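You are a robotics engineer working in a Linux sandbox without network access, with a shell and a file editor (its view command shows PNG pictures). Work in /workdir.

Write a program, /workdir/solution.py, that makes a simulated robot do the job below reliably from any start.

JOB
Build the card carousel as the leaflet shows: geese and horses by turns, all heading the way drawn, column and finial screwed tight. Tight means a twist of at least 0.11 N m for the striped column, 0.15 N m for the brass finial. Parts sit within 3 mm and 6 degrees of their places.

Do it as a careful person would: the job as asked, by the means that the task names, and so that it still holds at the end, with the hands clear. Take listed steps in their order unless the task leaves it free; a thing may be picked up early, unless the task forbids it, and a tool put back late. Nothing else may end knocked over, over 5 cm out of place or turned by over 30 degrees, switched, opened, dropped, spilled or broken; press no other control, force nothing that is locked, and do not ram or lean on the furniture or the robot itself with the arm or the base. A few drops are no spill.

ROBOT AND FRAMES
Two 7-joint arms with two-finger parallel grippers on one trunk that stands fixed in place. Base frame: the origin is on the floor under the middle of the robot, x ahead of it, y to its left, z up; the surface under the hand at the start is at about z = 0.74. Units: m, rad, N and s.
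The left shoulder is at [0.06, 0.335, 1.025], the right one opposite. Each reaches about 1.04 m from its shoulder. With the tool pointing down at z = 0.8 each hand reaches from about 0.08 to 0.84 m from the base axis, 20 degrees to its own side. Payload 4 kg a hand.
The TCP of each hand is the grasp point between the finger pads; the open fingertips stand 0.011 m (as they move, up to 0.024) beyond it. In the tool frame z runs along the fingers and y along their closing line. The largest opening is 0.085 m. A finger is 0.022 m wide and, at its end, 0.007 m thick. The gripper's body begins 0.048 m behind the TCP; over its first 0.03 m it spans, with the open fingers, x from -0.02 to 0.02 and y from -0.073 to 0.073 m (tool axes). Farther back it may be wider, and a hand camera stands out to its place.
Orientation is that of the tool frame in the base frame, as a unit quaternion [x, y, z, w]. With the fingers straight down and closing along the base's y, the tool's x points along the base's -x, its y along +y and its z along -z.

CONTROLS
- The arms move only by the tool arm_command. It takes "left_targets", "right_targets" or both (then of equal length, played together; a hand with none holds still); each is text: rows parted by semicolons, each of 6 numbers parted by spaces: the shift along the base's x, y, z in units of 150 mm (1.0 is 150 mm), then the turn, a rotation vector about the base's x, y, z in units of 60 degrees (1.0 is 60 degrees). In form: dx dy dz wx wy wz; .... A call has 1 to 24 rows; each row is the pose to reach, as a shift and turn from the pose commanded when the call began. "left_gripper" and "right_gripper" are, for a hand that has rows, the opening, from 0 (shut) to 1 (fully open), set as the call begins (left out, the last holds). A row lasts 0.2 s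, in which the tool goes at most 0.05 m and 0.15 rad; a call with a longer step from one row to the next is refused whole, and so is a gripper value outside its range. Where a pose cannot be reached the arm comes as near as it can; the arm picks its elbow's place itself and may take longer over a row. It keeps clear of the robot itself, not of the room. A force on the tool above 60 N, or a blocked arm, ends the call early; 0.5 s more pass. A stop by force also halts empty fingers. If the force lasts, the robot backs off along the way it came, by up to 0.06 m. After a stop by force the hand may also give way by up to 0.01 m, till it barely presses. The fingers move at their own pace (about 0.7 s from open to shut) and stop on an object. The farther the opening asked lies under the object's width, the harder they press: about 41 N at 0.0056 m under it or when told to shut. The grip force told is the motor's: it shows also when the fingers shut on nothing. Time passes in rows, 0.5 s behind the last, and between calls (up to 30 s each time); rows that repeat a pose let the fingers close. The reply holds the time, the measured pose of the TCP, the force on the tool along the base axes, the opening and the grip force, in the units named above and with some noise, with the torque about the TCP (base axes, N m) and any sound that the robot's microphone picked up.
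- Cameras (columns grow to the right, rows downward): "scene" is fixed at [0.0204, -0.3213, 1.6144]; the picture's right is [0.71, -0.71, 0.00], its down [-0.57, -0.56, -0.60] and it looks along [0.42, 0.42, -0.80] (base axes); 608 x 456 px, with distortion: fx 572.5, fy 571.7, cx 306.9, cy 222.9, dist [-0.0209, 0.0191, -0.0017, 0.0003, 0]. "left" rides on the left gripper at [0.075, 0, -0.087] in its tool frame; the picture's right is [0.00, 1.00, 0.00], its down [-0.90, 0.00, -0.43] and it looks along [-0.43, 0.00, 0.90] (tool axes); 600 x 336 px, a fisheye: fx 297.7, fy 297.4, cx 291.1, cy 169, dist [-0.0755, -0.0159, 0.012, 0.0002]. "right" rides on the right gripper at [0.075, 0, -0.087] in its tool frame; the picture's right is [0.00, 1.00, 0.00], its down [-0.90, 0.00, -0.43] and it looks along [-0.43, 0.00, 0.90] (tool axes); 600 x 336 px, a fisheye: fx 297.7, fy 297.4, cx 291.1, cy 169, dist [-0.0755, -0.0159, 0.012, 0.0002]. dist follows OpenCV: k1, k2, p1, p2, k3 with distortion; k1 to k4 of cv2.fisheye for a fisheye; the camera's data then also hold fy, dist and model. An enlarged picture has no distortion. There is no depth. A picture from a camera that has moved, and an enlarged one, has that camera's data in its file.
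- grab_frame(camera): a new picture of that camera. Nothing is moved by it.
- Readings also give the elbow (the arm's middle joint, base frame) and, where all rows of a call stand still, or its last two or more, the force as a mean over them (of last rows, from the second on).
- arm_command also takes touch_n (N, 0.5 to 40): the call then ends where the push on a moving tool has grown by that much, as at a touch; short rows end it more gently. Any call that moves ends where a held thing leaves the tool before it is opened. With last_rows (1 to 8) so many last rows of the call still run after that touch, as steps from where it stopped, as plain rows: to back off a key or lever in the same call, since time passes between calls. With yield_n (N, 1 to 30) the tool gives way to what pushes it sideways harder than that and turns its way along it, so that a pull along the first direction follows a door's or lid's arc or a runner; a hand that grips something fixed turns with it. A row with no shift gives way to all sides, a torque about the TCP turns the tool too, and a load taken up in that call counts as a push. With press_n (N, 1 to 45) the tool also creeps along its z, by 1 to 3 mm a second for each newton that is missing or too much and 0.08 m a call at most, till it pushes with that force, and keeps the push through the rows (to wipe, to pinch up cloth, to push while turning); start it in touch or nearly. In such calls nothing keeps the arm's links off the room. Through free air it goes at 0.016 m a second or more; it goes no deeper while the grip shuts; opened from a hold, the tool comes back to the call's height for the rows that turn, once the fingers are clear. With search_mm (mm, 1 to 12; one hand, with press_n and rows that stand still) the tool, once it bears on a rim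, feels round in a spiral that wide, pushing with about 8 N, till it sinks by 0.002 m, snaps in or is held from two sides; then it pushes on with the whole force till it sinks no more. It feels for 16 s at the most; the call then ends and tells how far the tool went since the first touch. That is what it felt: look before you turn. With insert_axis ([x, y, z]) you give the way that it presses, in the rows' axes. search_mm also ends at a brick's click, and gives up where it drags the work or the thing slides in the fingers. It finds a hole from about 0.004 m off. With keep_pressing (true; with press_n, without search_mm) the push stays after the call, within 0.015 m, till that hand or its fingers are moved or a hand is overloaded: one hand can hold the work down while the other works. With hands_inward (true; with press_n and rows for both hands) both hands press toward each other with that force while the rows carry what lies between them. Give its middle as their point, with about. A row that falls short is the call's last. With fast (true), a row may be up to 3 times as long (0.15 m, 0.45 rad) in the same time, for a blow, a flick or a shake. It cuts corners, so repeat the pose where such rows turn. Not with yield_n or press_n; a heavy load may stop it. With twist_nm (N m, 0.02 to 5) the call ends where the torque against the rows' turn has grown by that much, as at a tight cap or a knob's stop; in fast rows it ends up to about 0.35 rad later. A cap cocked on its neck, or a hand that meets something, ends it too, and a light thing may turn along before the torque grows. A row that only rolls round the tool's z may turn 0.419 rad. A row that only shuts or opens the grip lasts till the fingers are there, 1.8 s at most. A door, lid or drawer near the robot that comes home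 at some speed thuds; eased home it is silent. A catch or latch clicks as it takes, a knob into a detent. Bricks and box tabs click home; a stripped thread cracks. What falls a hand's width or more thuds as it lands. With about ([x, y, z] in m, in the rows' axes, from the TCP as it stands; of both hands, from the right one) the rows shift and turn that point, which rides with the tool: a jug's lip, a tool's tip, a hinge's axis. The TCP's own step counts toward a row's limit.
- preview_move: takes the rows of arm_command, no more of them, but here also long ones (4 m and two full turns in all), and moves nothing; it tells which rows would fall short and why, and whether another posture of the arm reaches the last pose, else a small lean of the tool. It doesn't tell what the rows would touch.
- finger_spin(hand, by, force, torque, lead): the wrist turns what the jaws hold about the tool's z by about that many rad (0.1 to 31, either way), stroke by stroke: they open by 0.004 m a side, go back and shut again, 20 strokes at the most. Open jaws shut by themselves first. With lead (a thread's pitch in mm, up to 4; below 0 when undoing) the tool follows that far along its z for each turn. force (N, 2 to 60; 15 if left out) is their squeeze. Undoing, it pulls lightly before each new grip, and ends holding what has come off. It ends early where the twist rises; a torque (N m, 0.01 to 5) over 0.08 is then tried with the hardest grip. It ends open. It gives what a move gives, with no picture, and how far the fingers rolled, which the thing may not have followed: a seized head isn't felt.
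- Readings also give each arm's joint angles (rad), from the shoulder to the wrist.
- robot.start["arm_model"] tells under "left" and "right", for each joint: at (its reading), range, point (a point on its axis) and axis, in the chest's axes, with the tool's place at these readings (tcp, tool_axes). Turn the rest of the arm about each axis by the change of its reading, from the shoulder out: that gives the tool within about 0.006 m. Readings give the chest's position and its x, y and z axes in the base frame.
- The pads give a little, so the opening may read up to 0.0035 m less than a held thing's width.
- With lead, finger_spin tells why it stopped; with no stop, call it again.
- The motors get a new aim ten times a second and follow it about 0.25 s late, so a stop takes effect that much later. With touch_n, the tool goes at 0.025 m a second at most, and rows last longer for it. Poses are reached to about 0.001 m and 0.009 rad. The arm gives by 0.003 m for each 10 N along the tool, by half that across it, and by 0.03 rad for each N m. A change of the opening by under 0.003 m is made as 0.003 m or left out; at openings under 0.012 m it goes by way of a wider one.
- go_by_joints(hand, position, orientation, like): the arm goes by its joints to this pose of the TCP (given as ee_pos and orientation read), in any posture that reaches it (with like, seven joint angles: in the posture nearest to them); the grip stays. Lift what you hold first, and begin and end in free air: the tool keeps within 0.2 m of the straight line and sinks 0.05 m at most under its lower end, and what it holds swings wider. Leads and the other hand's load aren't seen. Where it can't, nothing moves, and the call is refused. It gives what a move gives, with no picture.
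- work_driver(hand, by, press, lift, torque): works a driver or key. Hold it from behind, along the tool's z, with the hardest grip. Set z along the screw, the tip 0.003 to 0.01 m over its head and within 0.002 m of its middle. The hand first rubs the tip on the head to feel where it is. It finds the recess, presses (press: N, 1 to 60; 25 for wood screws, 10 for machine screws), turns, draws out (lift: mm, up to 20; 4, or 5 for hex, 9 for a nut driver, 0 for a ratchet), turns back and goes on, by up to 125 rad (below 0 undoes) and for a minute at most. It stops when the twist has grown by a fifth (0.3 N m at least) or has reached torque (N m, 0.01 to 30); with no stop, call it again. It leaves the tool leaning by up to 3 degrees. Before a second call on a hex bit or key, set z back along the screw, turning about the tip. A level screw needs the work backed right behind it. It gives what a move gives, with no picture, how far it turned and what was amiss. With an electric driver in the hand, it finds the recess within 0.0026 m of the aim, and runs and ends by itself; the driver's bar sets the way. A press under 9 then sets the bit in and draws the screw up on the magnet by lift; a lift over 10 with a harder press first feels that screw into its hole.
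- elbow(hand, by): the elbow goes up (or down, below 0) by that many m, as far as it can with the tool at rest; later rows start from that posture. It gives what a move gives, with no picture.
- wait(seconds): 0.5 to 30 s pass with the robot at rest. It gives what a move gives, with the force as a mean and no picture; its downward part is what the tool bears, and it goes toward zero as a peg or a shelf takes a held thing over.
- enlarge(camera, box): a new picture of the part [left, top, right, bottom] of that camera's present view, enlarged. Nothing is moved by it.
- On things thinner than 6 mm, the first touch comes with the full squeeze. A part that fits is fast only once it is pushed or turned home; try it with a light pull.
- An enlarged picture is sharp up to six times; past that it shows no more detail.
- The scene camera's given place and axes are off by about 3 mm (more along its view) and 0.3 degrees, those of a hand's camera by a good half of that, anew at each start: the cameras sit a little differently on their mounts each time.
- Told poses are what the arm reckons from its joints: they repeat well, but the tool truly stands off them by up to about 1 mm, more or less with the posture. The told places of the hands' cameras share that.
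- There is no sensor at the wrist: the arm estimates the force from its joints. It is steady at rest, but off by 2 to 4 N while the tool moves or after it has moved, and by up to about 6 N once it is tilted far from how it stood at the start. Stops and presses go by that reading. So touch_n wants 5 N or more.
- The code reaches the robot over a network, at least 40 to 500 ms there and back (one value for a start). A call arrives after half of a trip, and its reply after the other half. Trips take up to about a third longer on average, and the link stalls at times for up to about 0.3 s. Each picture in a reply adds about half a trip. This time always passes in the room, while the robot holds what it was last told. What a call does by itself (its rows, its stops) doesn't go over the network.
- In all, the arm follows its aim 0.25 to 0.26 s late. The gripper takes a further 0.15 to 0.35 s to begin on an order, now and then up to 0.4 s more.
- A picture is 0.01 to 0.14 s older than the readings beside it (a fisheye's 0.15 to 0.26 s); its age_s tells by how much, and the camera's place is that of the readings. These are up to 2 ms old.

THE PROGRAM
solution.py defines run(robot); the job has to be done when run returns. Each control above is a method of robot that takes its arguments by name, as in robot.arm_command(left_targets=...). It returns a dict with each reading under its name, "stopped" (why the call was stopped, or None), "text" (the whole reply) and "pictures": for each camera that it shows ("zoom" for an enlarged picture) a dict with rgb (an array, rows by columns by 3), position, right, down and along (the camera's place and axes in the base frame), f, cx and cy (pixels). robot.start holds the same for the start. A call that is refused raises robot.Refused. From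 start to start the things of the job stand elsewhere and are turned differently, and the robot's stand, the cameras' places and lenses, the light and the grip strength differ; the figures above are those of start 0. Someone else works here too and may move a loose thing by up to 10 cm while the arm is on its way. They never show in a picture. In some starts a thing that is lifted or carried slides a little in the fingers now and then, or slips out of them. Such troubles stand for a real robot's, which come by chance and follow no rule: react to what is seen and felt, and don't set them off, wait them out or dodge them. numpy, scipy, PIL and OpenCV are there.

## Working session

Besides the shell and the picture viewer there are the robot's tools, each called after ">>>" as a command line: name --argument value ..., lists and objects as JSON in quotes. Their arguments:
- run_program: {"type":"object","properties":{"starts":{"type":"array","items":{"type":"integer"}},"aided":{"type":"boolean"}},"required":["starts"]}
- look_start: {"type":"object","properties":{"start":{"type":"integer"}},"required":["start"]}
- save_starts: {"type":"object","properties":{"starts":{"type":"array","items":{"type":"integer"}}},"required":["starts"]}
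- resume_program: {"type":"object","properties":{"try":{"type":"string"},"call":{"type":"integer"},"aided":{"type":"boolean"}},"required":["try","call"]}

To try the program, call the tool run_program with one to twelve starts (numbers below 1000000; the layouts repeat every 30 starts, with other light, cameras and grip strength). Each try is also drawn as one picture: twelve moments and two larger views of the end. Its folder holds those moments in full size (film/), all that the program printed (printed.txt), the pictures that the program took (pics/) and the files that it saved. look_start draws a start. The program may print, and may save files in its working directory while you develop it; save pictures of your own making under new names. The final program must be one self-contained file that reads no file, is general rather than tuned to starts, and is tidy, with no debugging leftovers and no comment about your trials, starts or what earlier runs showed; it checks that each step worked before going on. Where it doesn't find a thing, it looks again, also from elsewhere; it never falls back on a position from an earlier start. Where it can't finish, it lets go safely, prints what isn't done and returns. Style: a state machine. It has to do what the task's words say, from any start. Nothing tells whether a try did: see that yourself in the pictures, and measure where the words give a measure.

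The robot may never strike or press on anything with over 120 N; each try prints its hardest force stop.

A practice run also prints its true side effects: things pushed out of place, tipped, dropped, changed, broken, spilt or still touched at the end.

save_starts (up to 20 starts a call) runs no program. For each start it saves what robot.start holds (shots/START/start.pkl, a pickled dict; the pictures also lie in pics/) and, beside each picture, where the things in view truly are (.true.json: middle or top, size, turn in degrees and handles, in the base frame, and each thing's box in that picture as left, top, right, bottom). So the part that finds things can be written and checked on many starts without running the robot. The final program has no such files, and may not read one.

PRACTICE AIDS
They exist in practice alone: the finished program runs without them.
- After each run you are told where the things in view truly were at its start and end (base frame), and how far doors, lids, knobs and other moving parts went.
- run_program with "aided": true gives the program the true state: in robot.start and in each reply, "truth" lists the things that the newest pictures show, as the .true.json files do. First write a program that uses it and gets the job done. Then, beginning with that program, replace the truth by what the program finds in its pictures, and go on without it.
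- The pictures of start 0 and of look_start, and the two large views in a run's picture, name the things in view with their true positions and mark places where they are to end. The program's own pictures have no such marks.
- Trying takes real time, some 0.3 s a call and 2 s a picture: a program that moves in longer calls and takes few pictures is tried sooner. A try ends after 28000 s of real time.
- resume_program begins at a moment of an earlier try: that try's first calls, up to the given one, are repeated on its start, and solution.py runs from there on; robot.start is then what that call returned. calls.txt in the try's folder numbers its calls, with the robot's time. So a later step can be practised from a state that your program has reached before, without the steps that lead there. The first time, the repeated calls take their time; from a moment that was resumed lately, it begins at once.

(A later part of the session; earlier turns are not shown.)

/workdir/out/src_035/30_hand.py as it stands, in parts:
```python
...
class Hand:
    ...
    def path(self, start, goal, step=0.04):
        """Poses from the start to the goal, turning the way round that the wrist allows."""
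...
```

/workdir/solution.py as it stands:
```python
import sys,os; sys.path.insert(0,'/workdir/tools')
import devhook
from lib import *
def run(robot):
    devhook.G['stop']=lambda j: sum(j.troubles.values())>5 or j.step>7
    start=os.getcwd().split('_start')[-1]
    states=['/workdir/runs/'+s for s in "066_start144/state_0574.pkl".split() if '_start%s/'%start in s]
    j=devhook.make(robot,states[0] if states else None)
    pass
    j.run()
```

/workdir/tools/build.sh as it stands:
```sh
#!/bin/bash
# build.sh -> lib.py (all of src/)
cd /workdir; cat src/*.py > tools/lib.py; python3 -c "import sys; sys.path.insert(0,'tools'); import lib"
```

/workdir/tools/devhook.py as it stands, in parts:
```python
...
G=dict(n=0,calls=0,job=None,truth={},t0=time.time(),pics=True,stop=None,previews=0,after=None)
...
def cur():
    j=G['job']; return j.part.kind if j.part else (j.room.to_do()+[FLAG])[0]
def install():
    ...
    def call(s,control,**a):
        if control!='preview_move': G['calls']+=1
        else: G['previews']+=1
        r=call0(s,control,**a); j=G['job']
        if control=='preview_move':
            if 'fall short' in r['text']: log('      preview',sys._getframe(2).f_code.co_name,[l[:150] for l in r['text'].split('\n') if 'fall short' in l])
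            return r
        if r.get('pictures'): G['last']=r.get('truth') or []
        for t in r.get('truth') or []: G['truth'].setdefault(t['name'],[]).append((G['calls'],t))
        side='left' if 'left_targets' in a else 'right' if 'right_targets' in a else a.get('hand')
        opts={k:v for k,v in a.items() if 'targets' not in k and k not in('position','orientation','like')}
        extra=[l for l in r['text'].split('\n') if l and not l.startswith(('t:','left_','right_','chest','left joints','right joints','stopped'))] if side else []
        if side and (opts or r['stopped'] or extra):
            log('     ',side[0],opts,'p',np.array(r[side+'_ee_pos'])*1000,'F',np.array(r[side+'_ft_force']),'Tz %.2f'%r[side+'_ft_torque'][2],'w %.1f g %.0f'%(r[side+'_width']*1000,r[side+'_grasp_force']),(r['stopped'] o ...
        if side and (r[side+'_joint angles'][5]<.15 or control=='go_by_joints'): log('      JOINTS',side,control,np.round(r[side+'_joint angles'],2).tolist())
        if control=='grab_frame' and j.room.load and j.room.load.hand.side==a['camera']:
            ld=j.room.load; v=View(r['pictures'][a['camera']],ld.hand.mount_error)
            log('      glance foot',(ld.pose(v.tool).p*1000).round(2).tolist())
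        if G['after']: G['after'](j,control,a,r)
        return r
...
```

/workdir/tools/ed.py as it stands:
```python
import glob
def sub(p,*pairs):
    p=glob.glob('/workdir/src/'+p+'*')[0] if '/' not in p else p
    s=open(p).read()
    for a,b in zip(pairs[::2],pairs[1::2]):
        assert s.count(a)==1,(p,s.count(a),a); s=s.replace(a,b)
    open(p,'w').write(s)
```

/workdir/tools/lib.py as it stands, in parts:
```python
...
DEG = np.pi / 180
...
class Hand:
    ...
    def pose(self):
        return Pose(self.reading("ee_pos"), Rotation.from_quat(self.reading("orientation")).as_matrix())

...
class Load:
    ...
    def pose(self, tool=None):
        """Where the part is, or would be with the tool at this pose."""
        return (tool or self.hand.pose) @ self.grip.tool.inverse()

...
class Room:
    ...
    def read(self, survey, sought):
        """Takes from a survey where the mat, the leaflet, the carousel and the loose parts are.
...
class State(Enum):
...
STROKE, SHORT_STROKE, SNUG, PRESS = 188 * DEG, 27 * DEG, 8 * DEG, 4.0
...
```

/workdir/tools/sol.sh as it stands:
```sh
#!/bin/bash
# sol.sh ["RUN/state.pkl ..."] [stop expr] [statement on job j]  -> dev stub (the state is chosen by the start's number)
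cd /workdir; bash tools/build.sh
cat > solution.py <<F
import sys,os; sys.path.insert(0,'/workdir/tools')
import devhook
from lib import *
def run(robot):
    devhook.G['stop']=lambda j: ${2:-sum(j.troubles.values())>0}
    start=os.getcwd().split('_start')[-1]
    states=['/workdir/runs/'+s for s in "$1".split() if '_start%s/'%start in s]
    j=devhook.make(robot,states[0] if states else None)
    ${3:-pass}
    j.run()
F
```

```bash
cd /workdir && for r in runs/06[56]_start*; do echo $r $(grep "column_inspect" $r/log.txt | head -1 | sed 's/.*sup/sup/' | cut -c1-150) " | " $(grep "column_last_look" $r/log.txt | tail -1 | sed 's/.*loc/loc/;s/rot.*TRUE//' | cut -c1-60); done; python - <<'E'
import sys; sys.path.insert(0,'tools')
from ed import sub
sub('25_kinds',"""    signs: int = 0                      # how many signs of tightness it takes, within as many strokes
""","""    signs: int = 0                      # how many signs of tightness it takes
""","home=1071 * DEG, signs=4)","home=1086 * DEG, signs=6)")
sub('50_job',"STROKE, SHORT_STROKE, SNUG, PRESS = 188 * DEG, 27 * DEG, 8 * DEG, 4.0","STROKE, SNUG, PRESS = 188 * DEG, 8 * DEG, 4.0",
"deque(maxlen=kind.signs)","deque(maxlen=3)",
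"max(kind.home - kind.run_down + 2 * DEG, SHORT_STROKE)","kind.home - kind.run_down + 2 * DEG",
"""            if sum(signs) >= kind.signs and part.turned > kind.home:
""","""            spare = (part.turned - kind.home) / (90 * DEG)
            if spare > 0 and sum(signs) + int(spare) >= kind.signs:
""",
"""        The twist is felt only roughly, so one sign of tightness is not trusted alone.
""","""        The twist is felt only roughly and the base may turn along, so one sign of tightness is not trusted alone.
        Signs are the stops and twists of the last strokes, and each quarter turn to spare.
""")
E
bash tools/build.sh; grep -n -A12 "TROUBLE" runs/066_start143/log.txt | cut -c1-200 | head -90
```

```text
runs/065_start130 sup 0.74 p [561.6 -74.5 799.5] loc [-0. 0.1 0. ] rot [0. 0. 0.] TRUE d[ 0. -0. 0.] tilt 0 yaw -91.0 (est lean 0.0 yaw -200)  |  loc [ 0.6 -0.5 0. ] d[ 0. -1. 1.] tilt 0 yaw -56.0 (est l
runs/065_start131 sup 0.85 p [497.9 -63.1 799.5] loc [-0. 0.3 0. ] rot [0. 0. 0.] TRUE d[ 0. -1. 0.] tilt 0 yaw -88.0 (est lean 0.0 yaw -107)  |  loc [-0. 0.1 0. ] d[ 0. -0. 1.] tilt 0 yaw -53.0 (est l
runs/065_start132 sup 0.71 p [540.6 14.3 799.5] loc [ 0.2 -0.6 0. ] rot [ 0. 0. -0.] TRUE d[-1. 1. 0.] tilt 0 yaw 14.0 (est lean 0.0 yaw 34)  |  loc [ 0.5 -0.7 0. ] d[-0. 1. 1.] tilt 0 yaw 87.0 (est le
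runs/065_start133 sup 0.87 p [ 467.7 -117.2 799.5] loc [-0.1 0. 0. ] rot [0. 0. 0.] TRUE d[-1. 0. 0.] tilt 0 yaw -55.0 (est lean 0.0 yaw 37)  |  loc [-0.1 0.4 0. ] d[-1. 1. 1.] tilt 0 yaw -45.0 (est l
runs/065_start137 sup 0.69 p [451.5 -84.4 799.5] loc [ 0. -0.2 0. ] rot [0. 0. 0.] TRUE d[ 1. -1. 0.] tilt 0 yaw 5.0 (est lean 0.0 yaw -75)  |  loc [-0.2 -0.9 0. ] d[ 0. -1. 1.] tilt 0 yaw 42.0 (est le
runs/065_start138 sup 0.84 p [430.5 72.7 799.5] loc [0. 0.5 0. ] rot [0. 0. 0.] TRUE d[1. 0. 0.] tilt 0 yaw 91.0 (est lean 0.0 yaw -80)  |  loc [-0.1 -0.2 0. ] d[0. 1. 1.] tilt 0 yaw 97.0 (est lean
runs/066_start139 sup 0.70 p [601.8 -97.1 799.5] loc [-0. -0.5 0. ] rot [ 0. 0. -0.] TRUE d[ 1. -2. 0.] tilt 0 yaw -72.0 (est lean 0.0 yaw 16)  |  loc [ 0.4 -0. 0. ] d[ 1. -1. 1.] tilt 0 yaw -72.0 (est l
runs/066_start140 sup 0.74 p [499.1 25.4 799.5] loc [ 0.3 -0.6 0. ] rot [0. 0. 0.] TRUE d[-1. -0. 0.] tilt 0 yaw -97.0 (est lean 0.0 yaw -63)  |  loc [0.6 0.4 0. ] d[-0. -0. 1.] tilt 0 yaw -94.0 (est lean
runs/066_start141 sup 0.82 p [465.8 29.7 799.5] loc [0.3 0. 0. ] rot [0. 0. 0.] TRUE d[ 0. -1. 0.] tilt 0 yaw 177.0 (est lean 0.0 yaw -35)  |  loc [0.2 0.2 0. ] d[ 0. -0. 1.] tilt 0 yaw -164.0 (est lea
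runs/066_start142 sup 0.88 p [503.5 53.1 799.5] loc [0.5 0.2 0. ] rot [0. 0. 0.] TRUE d[-1. 1. 0.] tilt 0 yaw -8.0 (est lean 0.0 yaw -187)  |  loc [ 0.6 -0.4 0. ] d[-0. 0. 1.] tilt 0 yaw -1.0 (est le
runs/066_start143 sup 0.71 p [493.7 26.5 799.5] loc [-0.4 -0.7 0. ] rot [0. 0. 0.] TRUE d[0. 0. 0.] tilt 0 yaw 171.0 (est lean 0.0 yaw -204)  |  loc [0.2 0.4 0. ] d[-0. 1. 1.] tilt 0 yaw -162.0 (est lea
runs/066_start144 sup 0.84 p [514.9 -43.7 799.5] loc [0.2 0. 0. ] rot [0. 0. 0.] TRUE d[-1. 1. 0.] tilt 0 yaw -33.0 (est lean 0.0 yaw -185)  |  loc [-1.3 0.4 0. ] d[-1. 1. 1.] tilt 0 yaw 47.0 (est le
30:[60 139s] !! TROUBLE the carousel is not where it was seen
31-[60 139s] == RECOVER washer 0 t=139 previews 54
32-[61 143s] == SURVEY washer 0 t=142 previews 54
33-[78 187s]    TRUTH [([0.331, 0.101, 0.759], -89.0, 0), ([0.331, 0.101, 0.784], -89.0, 0), ([0.449, 0.019, 0.827], 123.0, 1), ([0.449, 0.018, 0.928], 123.0, 1), ([0.38, -0.56, 1.026], 146.0, 0)]
34-[78 192s]    mat [445. -31. 749.] 1 leaflet [701.  21. 740.] -6 base [495.  25. 780.]; washer [331. 101. 759.]; deck [315. 207. 762.]; column [665.  75. 758.]; goose [ 473. -183.  801.]; goose [ 55
35-[78 192s] == MOUNT washer 0 t=172 previews 71
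36-[80 209s]       l {'hand': 'left'} p [ 379.8  560.3 1049.7] F [0.5 1.2 2.8] Tz 0.17 w 85.1 g 0   
37-[80 209s]       JOINTS left go_by_joints [-0.66, 0.22, -0.04, 1.6, 0.01, 1.32, 0.8]
38-[82 215s]    f017_washer_locate_carousel sup 0.95 p [493.   26.6 749. ] loc [-2.   1.6  0. ] rot [0. 0. 0.] 
39-[83 216s]    f018_washer_measure_mouth sup 0.93 p [493.   27.1 812. ] loc [-0.5  0.2  0. ] rot [0. 0. 0.] 
40-[85 220s]    f019_washer_measure_load sup 0.98 p [493.1  26.8 836.5] loc [ 0.1 -0.4 -0.3] rot [ 0.1 -0.3  0. ] TRUE d[-0. -1.  0.] tilt 1 yaw -163.0 (est lean 0.5 yaw -74)
41-[86 221s]       glance foot [492.95, 26.75, 836.39]
42-[87 223s]       r {'touch_n': 9} p [493.4  27.  845.1] F [ 2.2 -1.5  0.6] Tz 0.02 w 31.9 g 36   
--
455:[648 1904s] !! TROUBLE the flag is not in sight
456-[648 1904s] == RECOVER flag 11 t=1468 previews 288
457-[648 1904s] == SURVEY flag 11 t=1468 previews 288
458-[650 1909s]       l {'left_gripper': 1.0} p [ 348.7   99.2 1031.7] F [-0.8 -0.6  0.1] Tz 0.07 w 85.1 g 0   
459-[660 1922s]       r {'right_gripper': 1.0} p [ 348.1 -240.9 1032.1] F [-1.1  0.   2.7] Tz 0.06 w 85.1 g 0   
460-[667 1931s]    TRUTH [([0.371, -0.286, 0.777], -89.0, 4)]
461-[667 1934s]    mat [445. -31. 749.] 1 leaflet [701.  21. 740.] -6 base [495.  23. 780.]; flag [ 371. -275.  778.]
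462-[667 1934s] == FIND flag 11 t=1501 previews 305
463-[667 1934s]    truth [('dec', 786, 0), ('goo', 824, 0), ('goo', 824, 4), ('goo', 824, 0), ('hor', 824, 0), ('hor', 824, 0), ('hor', 824, 4)]
464-[671 1941s]    f152_flag_fit_best sup 0.52 p [ 370.1 -274.4  749. ] loc [-0.6 -0.9  0. ] rot [0.  0.  5.2] TRUE d[  1. -12.  -0.] tilt 4 yaw -89.0 (est lean 0.0 yaw -85)
465-[671 1942s]    f153_flag_fit_best sup 0.30 p [ 370.3 -276.   749. ] loc [-1.   0.7  0. ] rot [  0.    0.  -32.1] TRUE d[  1. -10.  -0.] tilt 4 yaw -89.0 (est lean 0.0 yaw 58)
466-[671 1942s]    f154_flag_fit_best sup 0.34 p [ 370.3 -276.   749. ] loc [-0.1 -1.2  0. ] rot [ 0.   0.  13.4] TRUE d[  1. -10.  -0.] tilt 4 yaw -89.0 (est lean 0.0 yaw -17)
467-[671 1943s]    f155_flag_fit_best sup 0.24 p [ 369.8 -275.8  749. ] loc [1.4 0.1 0. ] rot [ 0.   0.  25.3] TRUE d[  1. -10.  -0.] tilt 4 yaw -89.0 (est lean 0.0 yaw -125)
```

```bash
cd /workdir && sed -n '438,500p' runs/066_start143/log.txt | cut -c1-200 | grep -v glance
```

```text
[628 1822s]       l {'press_n': 4.0} p [494.   26.2 950. ] F [-1.2  0.1  3.3] Tz -0.03 w 23.6 g 36   [('l base', -127.0), ('column', 159.0), ('finial', 168.0)]
[629 1834s]       l {'press_n': 4.0, 'twist_nm': 0.25} p [494.1  26.  949.9] F [-0.9  0.6  1.3] Tz -0.16 w 23.6 g 36 stopped in row 12 (left hand): the torque grew by the amount asked; the commanded p
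[630 1841s]       l {'press_n': 4.0} p [494.4  26.  949.6] F [-0.6  1.2  3.3] Tz 0.26 w 23.6 g 36   [('l base', -127.0), ('column', 159.0), ('finial', 138.0)]
[631 1845s]       l {'left_gripper': 0.4235294117647059} p [494.4  26.  949.6] F [-0.1  1.1 -0.9] Tz 0.07 w 35.9 g 0   [('l base', -127.0), ('column', 159.0), ('finial', 138.0)]
[634 1850s]       l {'left_gripper': 0.0} p [493.9  26.5 950.4] F [ 0.3 -0.8  0.1] Tz -0.09 w 23.6 g 35   [('l base', -127.0), ('column', 159.0), ('finial', 138.0)]
[635 1855s]       l {'press_n': 4.0, 'twist_nm': 0.25} p [494.   26.4 950.2] F [ 0.3 -0.6  1.5] Tz -0.11 w 23.6 g 36 stopped in row 3 (left hand): the torque grew by the amount asked; the commanded po
[636 1862s]       l {'press_n': 4.0} p [494.4  26.9 949.6] F [0.4 0.1 3.9] Tz 0.28 w 23.9 g 36   [('l base', -127.0), ('column', 158.0), ('finial', 137.0)]
[637 1874s]       l {'press_n': 4.0, 'twist_nm': 0.25} p [494.2  26.1 947.9] F [-0.3  0.2  3.7] Tz 0.22 w 23.6 g 36   [('l base', -127.0), ('column', 158.0), ('finial', 135.0)]
[638 1878s]       l {'left_gripper': 0.4235294117647059} p [493.8  25.9 946.5] F [-0.3  0.5  0.3] Tz -0.04 w 35.9 g 0   [('l base', -127.0), ('column', 158.0), ('finial', 135.0)]
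[639 1881s]       l {'left_gripper': 0.0} p [493.9  25.9 946.8] F [-0.3  0.3  0.6] Tz -0.05 w 23.6 g 36   [('l base', -127.0), ('column', 158.0), ('finial', 135.0)]
[641 1890s]       l {'left_gripper': 0.4235294117647059} p [493.8  26.2 946.7] F [-1.2  0.6  1.2] Tz 0.03 w 35.9 g 0   [('l base', -128.0), ('column', 158.0), ('finial', 134.0)]
[642 1891s] == CHECK finial 10 t=1455 previews 284
[644 1894s]    f149_finial_locate_carousel sup 0.65 p [493.8  25.4 872. ] loc [ 0.6 -0.1  0. ] rot [ 0.  0. -0.] 
[648 1902s]    f150_finial_inspect sup 0.86 p [493.7  25.6 920. ] loc [-0.   0.2  0. ] rot [ 0.  0. -0.] TRUE d[ 0.  0. -0.] tilt 0 yaw 134.0 (est lean 0.0 yaw 31)
[648 1904s]    f151_finial_fit_freely sup 0.91 p [493.8  25.5 919.7] loc [ 0.1 -0.1 -0.3] rot [-0.3 -0.1 -0. ] TRUE d[ 0.  0. -0.] tilt 0 yaw 134.0 (est lean 0.3 yaw 31)
[648 1904s] == FIND flag 11 t=1468 previews 288
[648 1904s]    truth [('dec', 786, 0), ('goo', 824, 0), ('goo', 824, 4), ('goo', 824, 0), ('hor', 824, 0), ('hor', 824, 0), ('hor', 824, 4)]
[648 1904s] !! TROUBLE the flag is not in sight
[648 1904s] == RECOVER flag 11 t=1468 previews 288
[648 1904s] == SURVEY flag 11 t=1468 previews 288
[650 1909s]       l {'left_gripper': 1.0} p [ 348.7   99.2 1031.7] F [-0.8 -0.6  0.1] Tz 0.07 w 85.1 g 0   
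[660 1922s]       r {'right_gripper': 1.0} p [ 348.1 -240.9 1032.1] F [-1.1  0.   2.7] Tz 0.06 w 85.1 g 0   
[667 1931s]    TRUTH [([0.371, -0.286, 0.777], -89.0, 4)]
[667 1934s]    mat [445. -31. 749.] 1 leaflet [701.  21. 740.] -6 base [495.  23. 780.]; flag [ 371. -275.  778.]
[667 1934s] == FIND flag 11 t=1501 previews 305
[667 1934s]    truth [('dec', 786, 0), ('goo', 824, 0), ('goo', 824, 4), ('goo', 824, 0), ('hor', 824, 0), ('hor', 824, 0), ('hor', 824, 4)]
[671 1941s]    f152_flag_fit_best sup 0.52 p [ 370.1 -274.4  749. ] loc [-0.6 -0.9  0. ] rot [0.  0.  5.2] TRUE d[  1. -12.  -0.] tilt 4 yaw -89.0 (est lean 0.0 yaw -85)
[671 1942s]    f153_flag_fit_best sup 0.30 p [ 370.3 -276.   749. ] loc [-1.   0.7  0. ] rot [  0.    0.  -32.1] TRUE d[  1. -10.  -0.] tilt 4 yaw -89.0 (est lean 0.0 yaw 58)
[671 1942s]    f154_flag_fit_best sup 0.34 p [ 370.3 -276.   749. ] loc [-0.1 -1.2  0. ] rot [ 0.   0.  13.4] TRUE d[  1. -10.  -0.] tilt 4 yaw -89.0 (est lean 0.0 yaw -17)
[671 1943s]    f155_flag_fit_best sup 0.24 p [ 369.8 -275.8  749. ] loc [1.4 0.1 0. ] rot [ 0.   0.  25.3] TRUE d[  1. -10.  -0.] tilt 4 yaw -89.0 (est lean 0.0 yaw -125)
[671 1943s]    f156_flag_fit_best sup 0.22 p [ 370.  -275.8  749. ] loc [-1.2 -0.2  0. ] rot [ 0.   0.  15.9] TRUE d[  1. -10.  -0.] tilt 4 yaw -89.0 (est lean 0.0 yaw 46)
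[671 1944s]    f157_flag_fit_best sup 0.19 p [ 371.  -274.1  749. ] loc [ 0.4 -0.8  0. ] rot [ 0.   0.  27.8] TRUE d[ -0. -12.  -0.] tilt 4 yaw -89.0 (est lean 0.0 yaw -182)
[671 1945s]    f158_flag_fit_best sup 0.97 p [ 370.1 -272.5  748.8] loc [-2.5 -0.9 -0.2] rot [-0.1  4.2  0.9] TRUE d[  1. -11.  -0.] tilt 4 yaw -89.0 (est lean 4.2 yaw -89)
[671 1946s]    f159_flag_fit_freely sup 0.97 p [ 370.1 -272.5  748.8] loc [ 0. -0.  0.] rot [-0. -0.  0.] TRUE d[  1. -11.  -0.] tilt 4 yaw -89.0 (est lean 4.2 yaw -89)
[671 1946s] == PICK flag 11 t=1511 previews 309
[671 1949s]    plan 0.67 w5 o19 right z [-0.01, 0.56, -0.83] x [0.01, -0.83, -0.56]
[672 1950s]       r {'right_gripper': 0.22352941176470587} p [ 382.3 -255.5  868.4] F [-1.2 -2.7  3.3] Tz 0.13 w 18.8 g 0   
[674 1955s]    f160_flag_last_look sup 0.95 p [ 370.6 -272.5  748.8] loc [0.  0.5 0. ] rot [-0.  -0.   0.5] TRUE d[  0. -11.  -0.] tilt 4 yaw -89.0 (est lean 4.2 yaw -89)
[676 1957s]       r {'touch_n': 10} p [ 371.1 -283.4  810.7] F [ 0.3 -1.7  3.6] Tz -0.01 w 18.8 g 0   
[677 1959s]       r {'right_gripper': 0.0} p [ 371.  -283.4  810.6] F [ 0.5 -1.5  3.8] Tz 0.00 w 4.7 g 33   
[679 1965s] == MOUNT flag 11 t=1532 previews 312
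[682 1972s]    f161_flag_locate_carousel sup 0.77 p [494.4  25.6 872. ] loc [-2.6  0.4  0. ] rot [0. 0. 0.] 
[683 1973s]    f162_flag_measure_mouth sup 1.00 p [494.3  25.9 947. ] loc [-0.3 -0.1  0. ] rot [ 0.  0. -0.] 
[685 1975s]    f163_flag_measure_mouth sup 1.00 p [494.   25.7 947. ] loc [ 0.2 -0.3  0. ] rot [ 0.  0. -0.] 
[685 1975s]    f164_flag_measure_foot sup 0.91 p [494.4  24.8 971.9] loc [ 0.4  0.1 -0. ] rot [0. 0. 0.] TRUE d[ -0. -12.   1.] tilt 0 yaw -89.0 (est lean 0.1 yaw -89)
[687 1978s]       r {'touch_n': 9} p [ 494.6   19.4 1017.8] F [ 1.7 -1.   2.6] Tz -0.02 w 4.7 g 32   
[689 1981s]       r {'touch_n': 9} p [ 493.4   19.4 1012.1] F [-0.4  0.1  1.7] Tz -0.16 w 4.7 g 33   
[691 1987s]       r {'touch_n': 6} p [493.8  19.5 997.1] F [ 2.1 -1.3  2.2] Tz 0.16 w 4.7 g 33   
[692 1990s]       r {'right_gripper': 0.22352941176470587} p [493.7  19.5 997.1] F [ 1.6 -1.5  1.8] Tz 0.15 w 18.8 g 0   
[693 1991s] == CHECK flag 11 t=1551 previews 316
[696 1998s]    f165_flag_locate_carousel sup 0.41 p [493.7  26.1 872. ] loc [-0.5 -0.1  0. ] rot [0. 0. 0.] 
[700 2005s]    f166_flag_inspect sup 0.90 p [493.2  26.2 934. ] loc [-0.1 -0.5 -0. ] rot [-1.3  1.8 -0.3] TRUE d[  0. -11.  -0.] tilt 2 yaw -89.0 (est lean 2.2 yaw -89)
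[700 2006s]    f167_flag_fit_freely sup 0.92 p [493.4  26.1 933.3] loc [ 0.1  0.2 -0.7] rot [ 0.3 -0.  -0.2] TRUE d[  0. -11.   0.] tilt 2 yaw -89.0 (est lean 2.0 yaw -90)
[700 2006s] == LOOK_OVER flag 12 t=1569 previews 320
[713 2055s]    f168_flag_missing_figures sup 0.34 p [493.9  26.7   0. ] loc [-0.5  0.4  0. ] rot [  0.    0.  -13.6] 
[713 2055s]    f169_flag_in_its_seat sup 0.91 p [452.7  -5.5 773.4] loc [ 0.5 -0.3  0. ] rot [-0.2  0.  -0. ] 
[713 2055s]    f170_flag_in_its_seat sup 0.69 p [541.4   5.6 773.4] loc [-1.3  0.1  0. ] rot [ 0.  0. -0.] 
[713 2056s]    f171_flag_in_its_seat sup 0.00 p [486.8  79.2 773.4] loc [ 0.3 -1.   0. ] rot [-5.8  0.   0. ] 
[713 2056s]    f172_flag_in_its_seat sup 0.00 p [486.8  79.2 773.4] loc [ 0.3 -1.   0. ] rot [-5.8  0.   0. ] 
[713 2056s]    f173_flag_in_its_seat sup 0.00 p [486.8  79.2 773.4] loc [ 0.3 -1.   0. ] rot [-5.8  0.   0. ] 
```

```bash
cd /workdir && for r in runs/0{49,65,66}_start*; do echo "== $r"; grep -A1 "== FIND\|== FINISH" $r/log.txt | grep -v "^--" | awk '/==/{s=$4" "$5" "$6} /truth/{sub(/.*truth/,""); print s, $0}' | tail -5 | sed "s/[(),']//g; s/ 824//g" | cut -c1-150; done 2>&1 | grep -B0 "==\|[a-z] [1-9]\b" | grep -v "^FIND horse\|^FIND goose" | head -100
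```

```text
== runs/049_start62
FIND finial 10  [dec 786 0 goo 0 goo 0 goo 0 hor 0 hor 4 hor 0]
FIND finial 10  [dec 786 0 goo 0 goo 0 goo 0 hor 0 hor 4 hor 0]
FIND finial 10  [dec 786 0 goo 0 goo 0 goo 0 hor 0 hor 4 hor 0]
FIND flag 11  [dec 786 0 goo 0 goo 0 goo 0 hor 0 hor 4 hor 0]
FINISH flag 12  [dec 786 0 goo 0 goo 0 goo 0 hor 0 hor 4 hor 0]
== runs/049_start63
FIND canopy 9  [dec 786 0 goo 0 goo 0 goo 0 hor 0 hor 0 hor 0]
--
== runs/049_start64
FIND canopy 9  [dec 786 0 goo 0 goo 0 goo 0 hor 0 hor 0 hor 0]
--
== runs/049_start68
FIND canopy 9  [dec 786 0 goo 0 goo 0 goo 0 hor 0 hor 0 hor 0]
--
== runs/049_start74
FIND canopy 9  [dec 786 0 goo 0 goo 0 goo 4 hor 0 hor 1 hor 0]
FIND finial 10  [dec 786 0 goo 0 goo 0 goo 4 hor 0 hor 0 hor 0]
FIND flag 11  [dec 786 0 goo 825 9 goo 0 goo 4 hor 0 hor 0 hor 0]
FINISH flag 12  [dec 786 0 goo 825 9 goo 0 goo 4 hor 0 hor 0 hor 0]
== runs/049_start88
FIND canopy 9  [dec 786 0 goo 0 goo 0 goo 0 hor 0 hor 0 hor 1]
--
== runs/065_start130
FIND canopy 9  [dec 786 0 goo 0 goo 0 goo 0 hor 0 hor 0 hor 0]
--
== runs/065_start131
FIND canopy 9  [dec 786 0 goo 0 goo 0 goo 0 hor 0 hor 0 hor 0]
--
== runs/065_start132
FIND canopy 9  [dec 786 0 goo 0 goo 0 goo 4 hor 0 hor 0 hor 0]
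FIND finial 10  [dec 786 0 goo 0 goo 0 goo 4 hor 0 hor 0 hor 0]
--
== runs/065_start133
FIND canopy 9  [dec 786 0 goo 0 goo 0 goo 0 hor 0 hor 0 hor 0]
--
== runs/065_start137
FIND canopy 9  [dec 786 0 goo 0 goo 0 goo 0 hor 0 hor 0 hor 0]
--
== runs/065_start138
FIND canopy 9  [dec 786 0 goo 0 goo 0 goo 0 hor 0 hor 0 hor 0]
--
== runs/066_start139
FIND canopy 9  [dec 786 0 goo 0 goo 0 goo 0 hor 0 hor 0 hor 1]
--
== runs/066_start140
FIND canopy 9  [dec 786 0 goo 0 goo 0 goo 0 hor 0 hor 0 hor 0]
--
== runs/066_start141
FIND canopy 9  [dec 786 0 goo 0 goo 0 goo 0 hor 0 hor 0 hor 0]
--
== runs/066_start142
FIND canopy 9  [dec 786 0 goo 0 goo 0 goo 0 hor 0 hor 0 hor 0]
--
== runs/066_start143
FIND canopy 9  [dec 786 0 goo 0 goo 0 goo 0 hor 0 hor 0 hor 0]
--
FIND flag 11  [dec 786 0 goo 0 goo 4 goo 0 hor 0 hor 0 hor 4]
FIND flag 11  [dec 786 0 goo 0 goo 4 goo 0 hor 0 hor 0 hor 4]
FINISH flag 12  [dec 786 0 goo 0 goo 4 goo 0 hor 0 hor 0 hor 4]
== runs/066_start144
```

```bash
cd /workdir && for r in runs/0{49,65,66}_start*; do echo $r $(grep -A1 "== FIND canopy\|== FIND finial\|== FIND flag\|== FINISH" $r/log.txt | grep truth | sed "s/.*truth//; s/[(),']//g; s/ 824//g; s/dec 786 0//; s/goo //g; s/hor //g" ); done; grep -n "UPRIGHT" src/00_head.py; grep -A40 "== REVIEW" runs/065_start132/log.txt | cut -c1-200 | grep -v glance | head -30
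```

```text
runs/049_start62 [ 0 0 0 0 4 0] [ 0 0 0 0 4 0] [ 0 0 0 0 4 0] [ 0 0 0 0 4 0] [ 0 0 0 0 4 0] [ 0 0 0 0 4 0] [ 0 0 0 0 4 0]
runs/049_start63 [ 0 0 0 0 0 0] [ 0 0 0 0 0 0] [ 0 0 0 0 0 0] [ 0 0 0 0 0 0]
runs/049_start64 [ 0 0 0 0 0 0] [ 0 0 0 0 0 0] [ 0 0 0 0 0 0] [ 0 0 0 0 0 0]
runs/049_start68 [ 0 0 0 0 0 0] [ 0 0 0 0 0 0] [ 0 0 0 0 0 0] [ 0 0 0 0 0 0]
runs/049_start74 [ 0 0 4 0 1 0] [ 0 0 4 0 0 0] [ 825 9 0 4 0 0 0] [ 825 9 0 4 0 0 0]
runs/049_start88 [ 0 0 0 0 0 1] [ 0 0 0 0 0 0] [ 0 0 0 0 0 0] [ 0 0 0 0 0 0]
runs/065_start130 [ 0 0 0 0 0 0] [ 0 0 0 0 0 0] [ 0 0 0 0 0 0] [ 0 0 0 0 0 0]
runs/065_start131 [ 0 0 0 0 0 0] [ 0 0 0 0 0 0] [ 0 0 0 0 0 0] [ 0 0 0 0 0 0]
runs/065_start132 [ 0 0 4 0 0 0] [ 0 0 4 0 0 0] [ 0 0 0 0 0 0] [ 0 0 0 0 0 0]
runs/065_start133 [ 0 0 0 0 0 0] [ 0 0 0 0 0 0] [ 0 0 0 0 0 0] [ 0 0 0 0 0 0]
runs/065_start137 [ 0 0 0 0 0 0] [ 0 0 0 0 0 0] [ 0 0 0 0 0 0] [ 0 0 0 0 0 0]
runs/065_start138 [ 0 0 0 0 0 0] [ 0 0 0 0 0 0] [ 0 0 0 0 0 0] [ 0 0 0 0 0 0]
runs/066_start139 [ 0 0 0 0 0 1] [ 0 0 0 0 0 0] [ 0 0 0 0 0 0] [ 0 0 0 0 0 0]
runs/066_start140 [ 0 0 0 0 0 0] [ 0 0 0 0 0 0] [ 0 0 0 0 0 0] [ 0 0 0 0 0 0]
runs/066_start141 [ 0 0 0 0 0 0] [ 0 0 0 0 0 0] [ 0 0 0 0 0 0] [ 0 0 0 0 0 0]
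runs/066_start142 [ 0 0 0 0 0 0] [ 0 0 0 0 0 0] [ 0 0 0 0 0 0] [ 0 0 0 0 0 0]
runs/066_start143 [ 0 0 0 0 0 0] [ 0 0 0 0 0 0] [ 0 4 0 0 0 4] [ 0 4 0 0 0 4] [ 0 4 0 0 0 4]
runs/066_start144
56:UPRIGHT = 2 * DEG  # the greatest lean of a figure that is left as it is
[508 1053s] == REVIEW canopy 9 t=1122 previews 220
[510 1059s]    f114_canopy_locate_carousel sup 0.54 p [539.9  16.1 773. ] loc [-1.  -0.3  0. ] rot [0.  0.  0.2] 
[514 1067s]    f115_canopy_in_its_seat sup 0.61 p [580.  -17.4 773.4] loc [ 0.6 -0.3  0. ] rot [-0.1  0.   0. ] 
[514 1068s]    f116_canopy_in_its_seat sup 0.54 p [549.5  67.  773.4] loc [-0.1  0.2  0. ] rot [ 4.  0. -0.] 
[514 1068s]    f117_canopy_in_its_seat sup 0.81 p [491.7  -1.5 773.4] loc [0.5 0.7 0. ] rot [ 0. -0. -0.] 
[514 1069s]    f118_canopy_in_its_seat sup 0.87 p [501.   49.8 773.4] loc [-0.4  0.5  0. ] rot [-0.  0.  0.] 
[514 1070s]    f119_canopy_in_its_seat sup 0.80 p [589.4  33.5 773.4] loc [-0.1 -0.6 -0. ] rot [-0.1  0.  -0. ] 
[514 1070s]    f120_canopy_in_its_seat sup 0.78 p [530.6 -34.5 773.4] loc [ 0.1  0.6 -0. ] rot [0.1 0.  0. ] 
[514 1070s] == CHECK goose 8 t=1140 previews 224
[517 1081s]    f121_goose_locate_carousel sup 0.61 p [540.8  15.4 773. ] loc [ 0.6 -1.   0. ] rot [0.  0.  0.8] 
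[521 1089s]    f122_goose_inspect sup 0.81 p [549.3  66.  773.4] loc [0.2 0.7 0. ] rot [ 4.2 -0.  -0.3] TRUE d[-1.  0.  0.] tilt 4 yaw 170.0 (est lean 4.2 yaw -190)
[521 1091s]    f123_goose_fit_freely sup 0.81 p [549.3  66.  773.7] loc [ 0.  -0.   0.3] rot [ 0. -0. -0.] TRUE d[-1.  0. -0.] tilt 4 yaw 170.0 (est lean 4.2 yaw -190)
[521 1091s] == FIND canopy 9 t=1165 previews 229
[521 1091s]    truth [('dec', 786, 0), ('goo', 824, 0), ('goo', 824, 0), ('goo', 824, 4), ('hor', 824, 0), ('hor', 824, 0), ('hor', 824, 0)]
[525 1096s]    f124_canopy_fit_best sup 0.91 p [570.3 280.3 749. ] loc [-0.7 -2.7  0. ] rot [0. 0. 0.] TRUE d[-0.  2.  0.] tilt 0 yaw -90.0 (est lean 0.0 yaw 0)
[525 1097s]    f125_canopy_fit_freely sup 0.93 p [570.2 280.5 749.6] loc [-0.1  0.2  0.6] rot [ 0.2 -0.   0. ] TRUE d[-0.  2. -1.] tilt 0 yaw -90.0 (est lean 0.2 yaw 0)
[525 1097s] == PICK canopy 9 t=1173 previews 233
[525 1098s]    plan 0.31 w24 o36 left z [0.04, -0.17, -0.98] x [0.25, -0.95, 0.17]
[526 1099s]       l {'left_gripper': 0.4235294117647059} p [584.2 259.1 912.8] F [ 1.5 -0.7 -0.2] Tz 0.40 w 36.4 g 0   
[528 1101s]    f126_canopy_last_look sup 0.89 p [570.5 280.8 749. ] loc [0.2 0.5 0. ] rot [ 0.  0. -0.] TRUE d[-1.  1.  0.] tilt 0 yaw -90.0 (est lean 0.0 yaw 0)
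[530 1102s]       l {'touch_n': 10} p [569.6 284.1 810. ] F [1.4 2.4 0. ] Tz 0.25 w 36.4 g 0   
[531 1104s]       l {'left_gripper': 0.0} p [569.5 284.2 810.1] F [1.3 2.6 0.3] Tz 0.26 w 23.2 g 27   
[532 1106s] == MOUNT canopy 9 t=1184 previews 236
[535 1113s]    f127_canopy_locate_carousel sup 0.48 p [540.9  15.2 773. ] loc [ 0.  -0.2  0. ] rot [ 0.   0.  -0.2] 
[536 1115s]    f128_canopy_measure_mouth sup 0.86 p [540.9  14.4 925. ] loc [-0.5 -0.6  0. ] rot [0. 0. 0.] 
[539 1119s]    f129_canopy_measure_load sup 0.82 p [540.4  14.2 949.6] loc [ 0.1  0.6 -0.2] rot [-0.1  0.2 -0. ] TRUE d[-2.  1.  0.] tilt 0 yaw -45.0 (est lean 0.5 yaw 45)
[541 1122s]       l {'touch_n': 9} p [538.6  16.5 994.2] F [ 1.1  1.5 -0.4] Tz 0.22 w 23.2 g 28   
[543 1124s]       l {'touch_n': 9} p [538.3  16.6 989. ] F [0.8 0.7 1.1] Tz 0.10 w 23.2 g 28   
[545 1130s]       l {'touch_n': 6} p [538.6  16.3 959.1] F [0.7 1.9 0. ] Tz 0.02 w 23.2 g 27   
[546 1140s]       l {'touch_n': 6} p [538.5  16.  933.3] F [1.3 2.  0.7] Tz 0.03 w 23.2 g 28 stopped in row 23 (left hand): the force on the tool changed by as much as was asked; the   
```

```bash
cd /workdir && python - <<'E'
s=open('tools/devhook.py').read()
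s=s.replace("        if side and (r[side+'_joint angles'][5]<.15","""        if side and j.state is State.SCREW and r.get('truth'):
            with open('screw.txt','a') as f: print(G['calls'],list(opts)[:1],np.array(r[side+'_ee_pos'])*1000,np.array(r[side+'_ft_force']),'lean %.1f'%(np.pi-j.hands[side=='right'].pose.lean)if 0 else '',[(t['name'][-4:],[round(c*1000) for c in t['centre']],t['yaw'],t['tilt']) for t in r['truth'] if t['name'][-4:] in('base','lumn') or (t['name'][-4:]=='nial' and cur().name=='finial')],[t['tilt'] for t in r['truth'] if t['name'][-4:] in('oose','orse')],file=f)
        if side and (r[side+'_joint angles'][5]<.15""")
open('tools/devhook.py','w').write(s)
E
grep -n "== SCREW" runs/065_start132/log.txt runs/066_start143/log.txt; bash tools/sol.sh "065_start132/state_0268.pkl" "sum(j.troubles.values())>5 or j.step>2"; ls runs/065_start132/state_0268.pkl
```

```text
runs/065_start132/log.txt:122:[171 300s] == SCREW column 2 t=339 previews 97
runs/065_start132/log.txt:407:[580 1194s] == SCREW finial 10 t=1268 previews 255
runs/066_start143/log.txt:120:[184 424s] == SCREW column 2 t=392 previews 117
runs/066_start143/log.txt:415:[591 1547s] == SCREW finial 10 t=1330 previews 282
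runs/065_start132/state_0268.pkl
```

>>> resume_program --try "065_start132" --call 268 --aided true

```text
start 132: the program ran to its end; ended at 477 s after 62 calls; force stops 0; side effects: none; picture: runs/068_start132/film.png
truly, at the start (base frame, m): carousel base middle [0.542, 0.017, 0.78], turned -90.0 degrees; plastic washer middle [0.378, 0.152, 0.759], turned -90.0 degrees; carousel deck middle [0.356, 0.289, 0.762], turned -73.0 degrees; carousel goose middle [0.517, -0.138, 0.801], turned -90.0 degrees; carousel horse middle [0.517, -0.213, 0.801], turned -90.0 degrees; carousel goose middle [0.597, -0.288, 0.801], turned -90.0 degrees; carousel horse middle [0.597, -0.139, 0.801], turned -90.0 degrees; carousel goose middle [0.597, -0.213, 0.801], turned -90.0 degrees; carousel horse middle [0.517, -0.288, 0.801], turned -90.0 degrees; striped canopy middle [0.57, 0.282, 0.773], turned -90.0 degrees; pennant flag middle [0.407, -0.236, 0.777], turned -90.0 degrees; striped column middle [0.703, 0.125, 0.755], turned 152.0 degrees; brass finial middle [0.355, -0.06, 0.762], turned 179.0 degrees; carousel project board middle [0.487, 0.017, 0.751], turned -90.0 degrees; tree layer middle [0.626, -0.565, 0.799], turned -90.0 degrees; battery light bar middle [0.579, -0.565, 0.757], turned -90.0 degrees
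truly, at the end (base frame, m): carousel base middle [0.544, 0.017, 0.78], turned -105.0 degrees; plastic washer middle [0.544, 0.017, 0.771], turned -103.0 degrees; carousel deck middle [0.544, 0.016, 0.786], turned -74.0 degrees; carousel goose middle [0.517, -0.138, 0.801], turned -90.0 degrees; carousel horse middle [0.517, -0.213, 0.801], turned -90.0 degrees; carousel goose middle [0.597, -0.288, 0.801], turned -90.0 degrees; carousel horse middle [0.597, -0.139, 0.801], turned -90.0 degrees; carousel goose middle [0.597, -0.213, 0.801], turned -90.0 degrees; carousel horse middle [0.517, -0.288, 0.801], turned -90.0 degrees; striped canopy middle [0.57, 0.282, 0.773], turned -90.0 degrees; pennant flag middle [0.407, -0.236, 0.777], turned -90.0 degrees; striped column middle [0.544, 0.017, 0.865], turned 72.0 degrees; brass finial middle [0.355, -0.06, 0.762], turned 179.0 degrees; carousel project board middle [0.487, 0.017, 0.751], turned -90.0 degrees; tree layer middle [0.626, -0.565, 0.799], turned -90.0 degrees; battery light bar middle [0.579, -0.565, 0.757], turned -90.0 degrees
```

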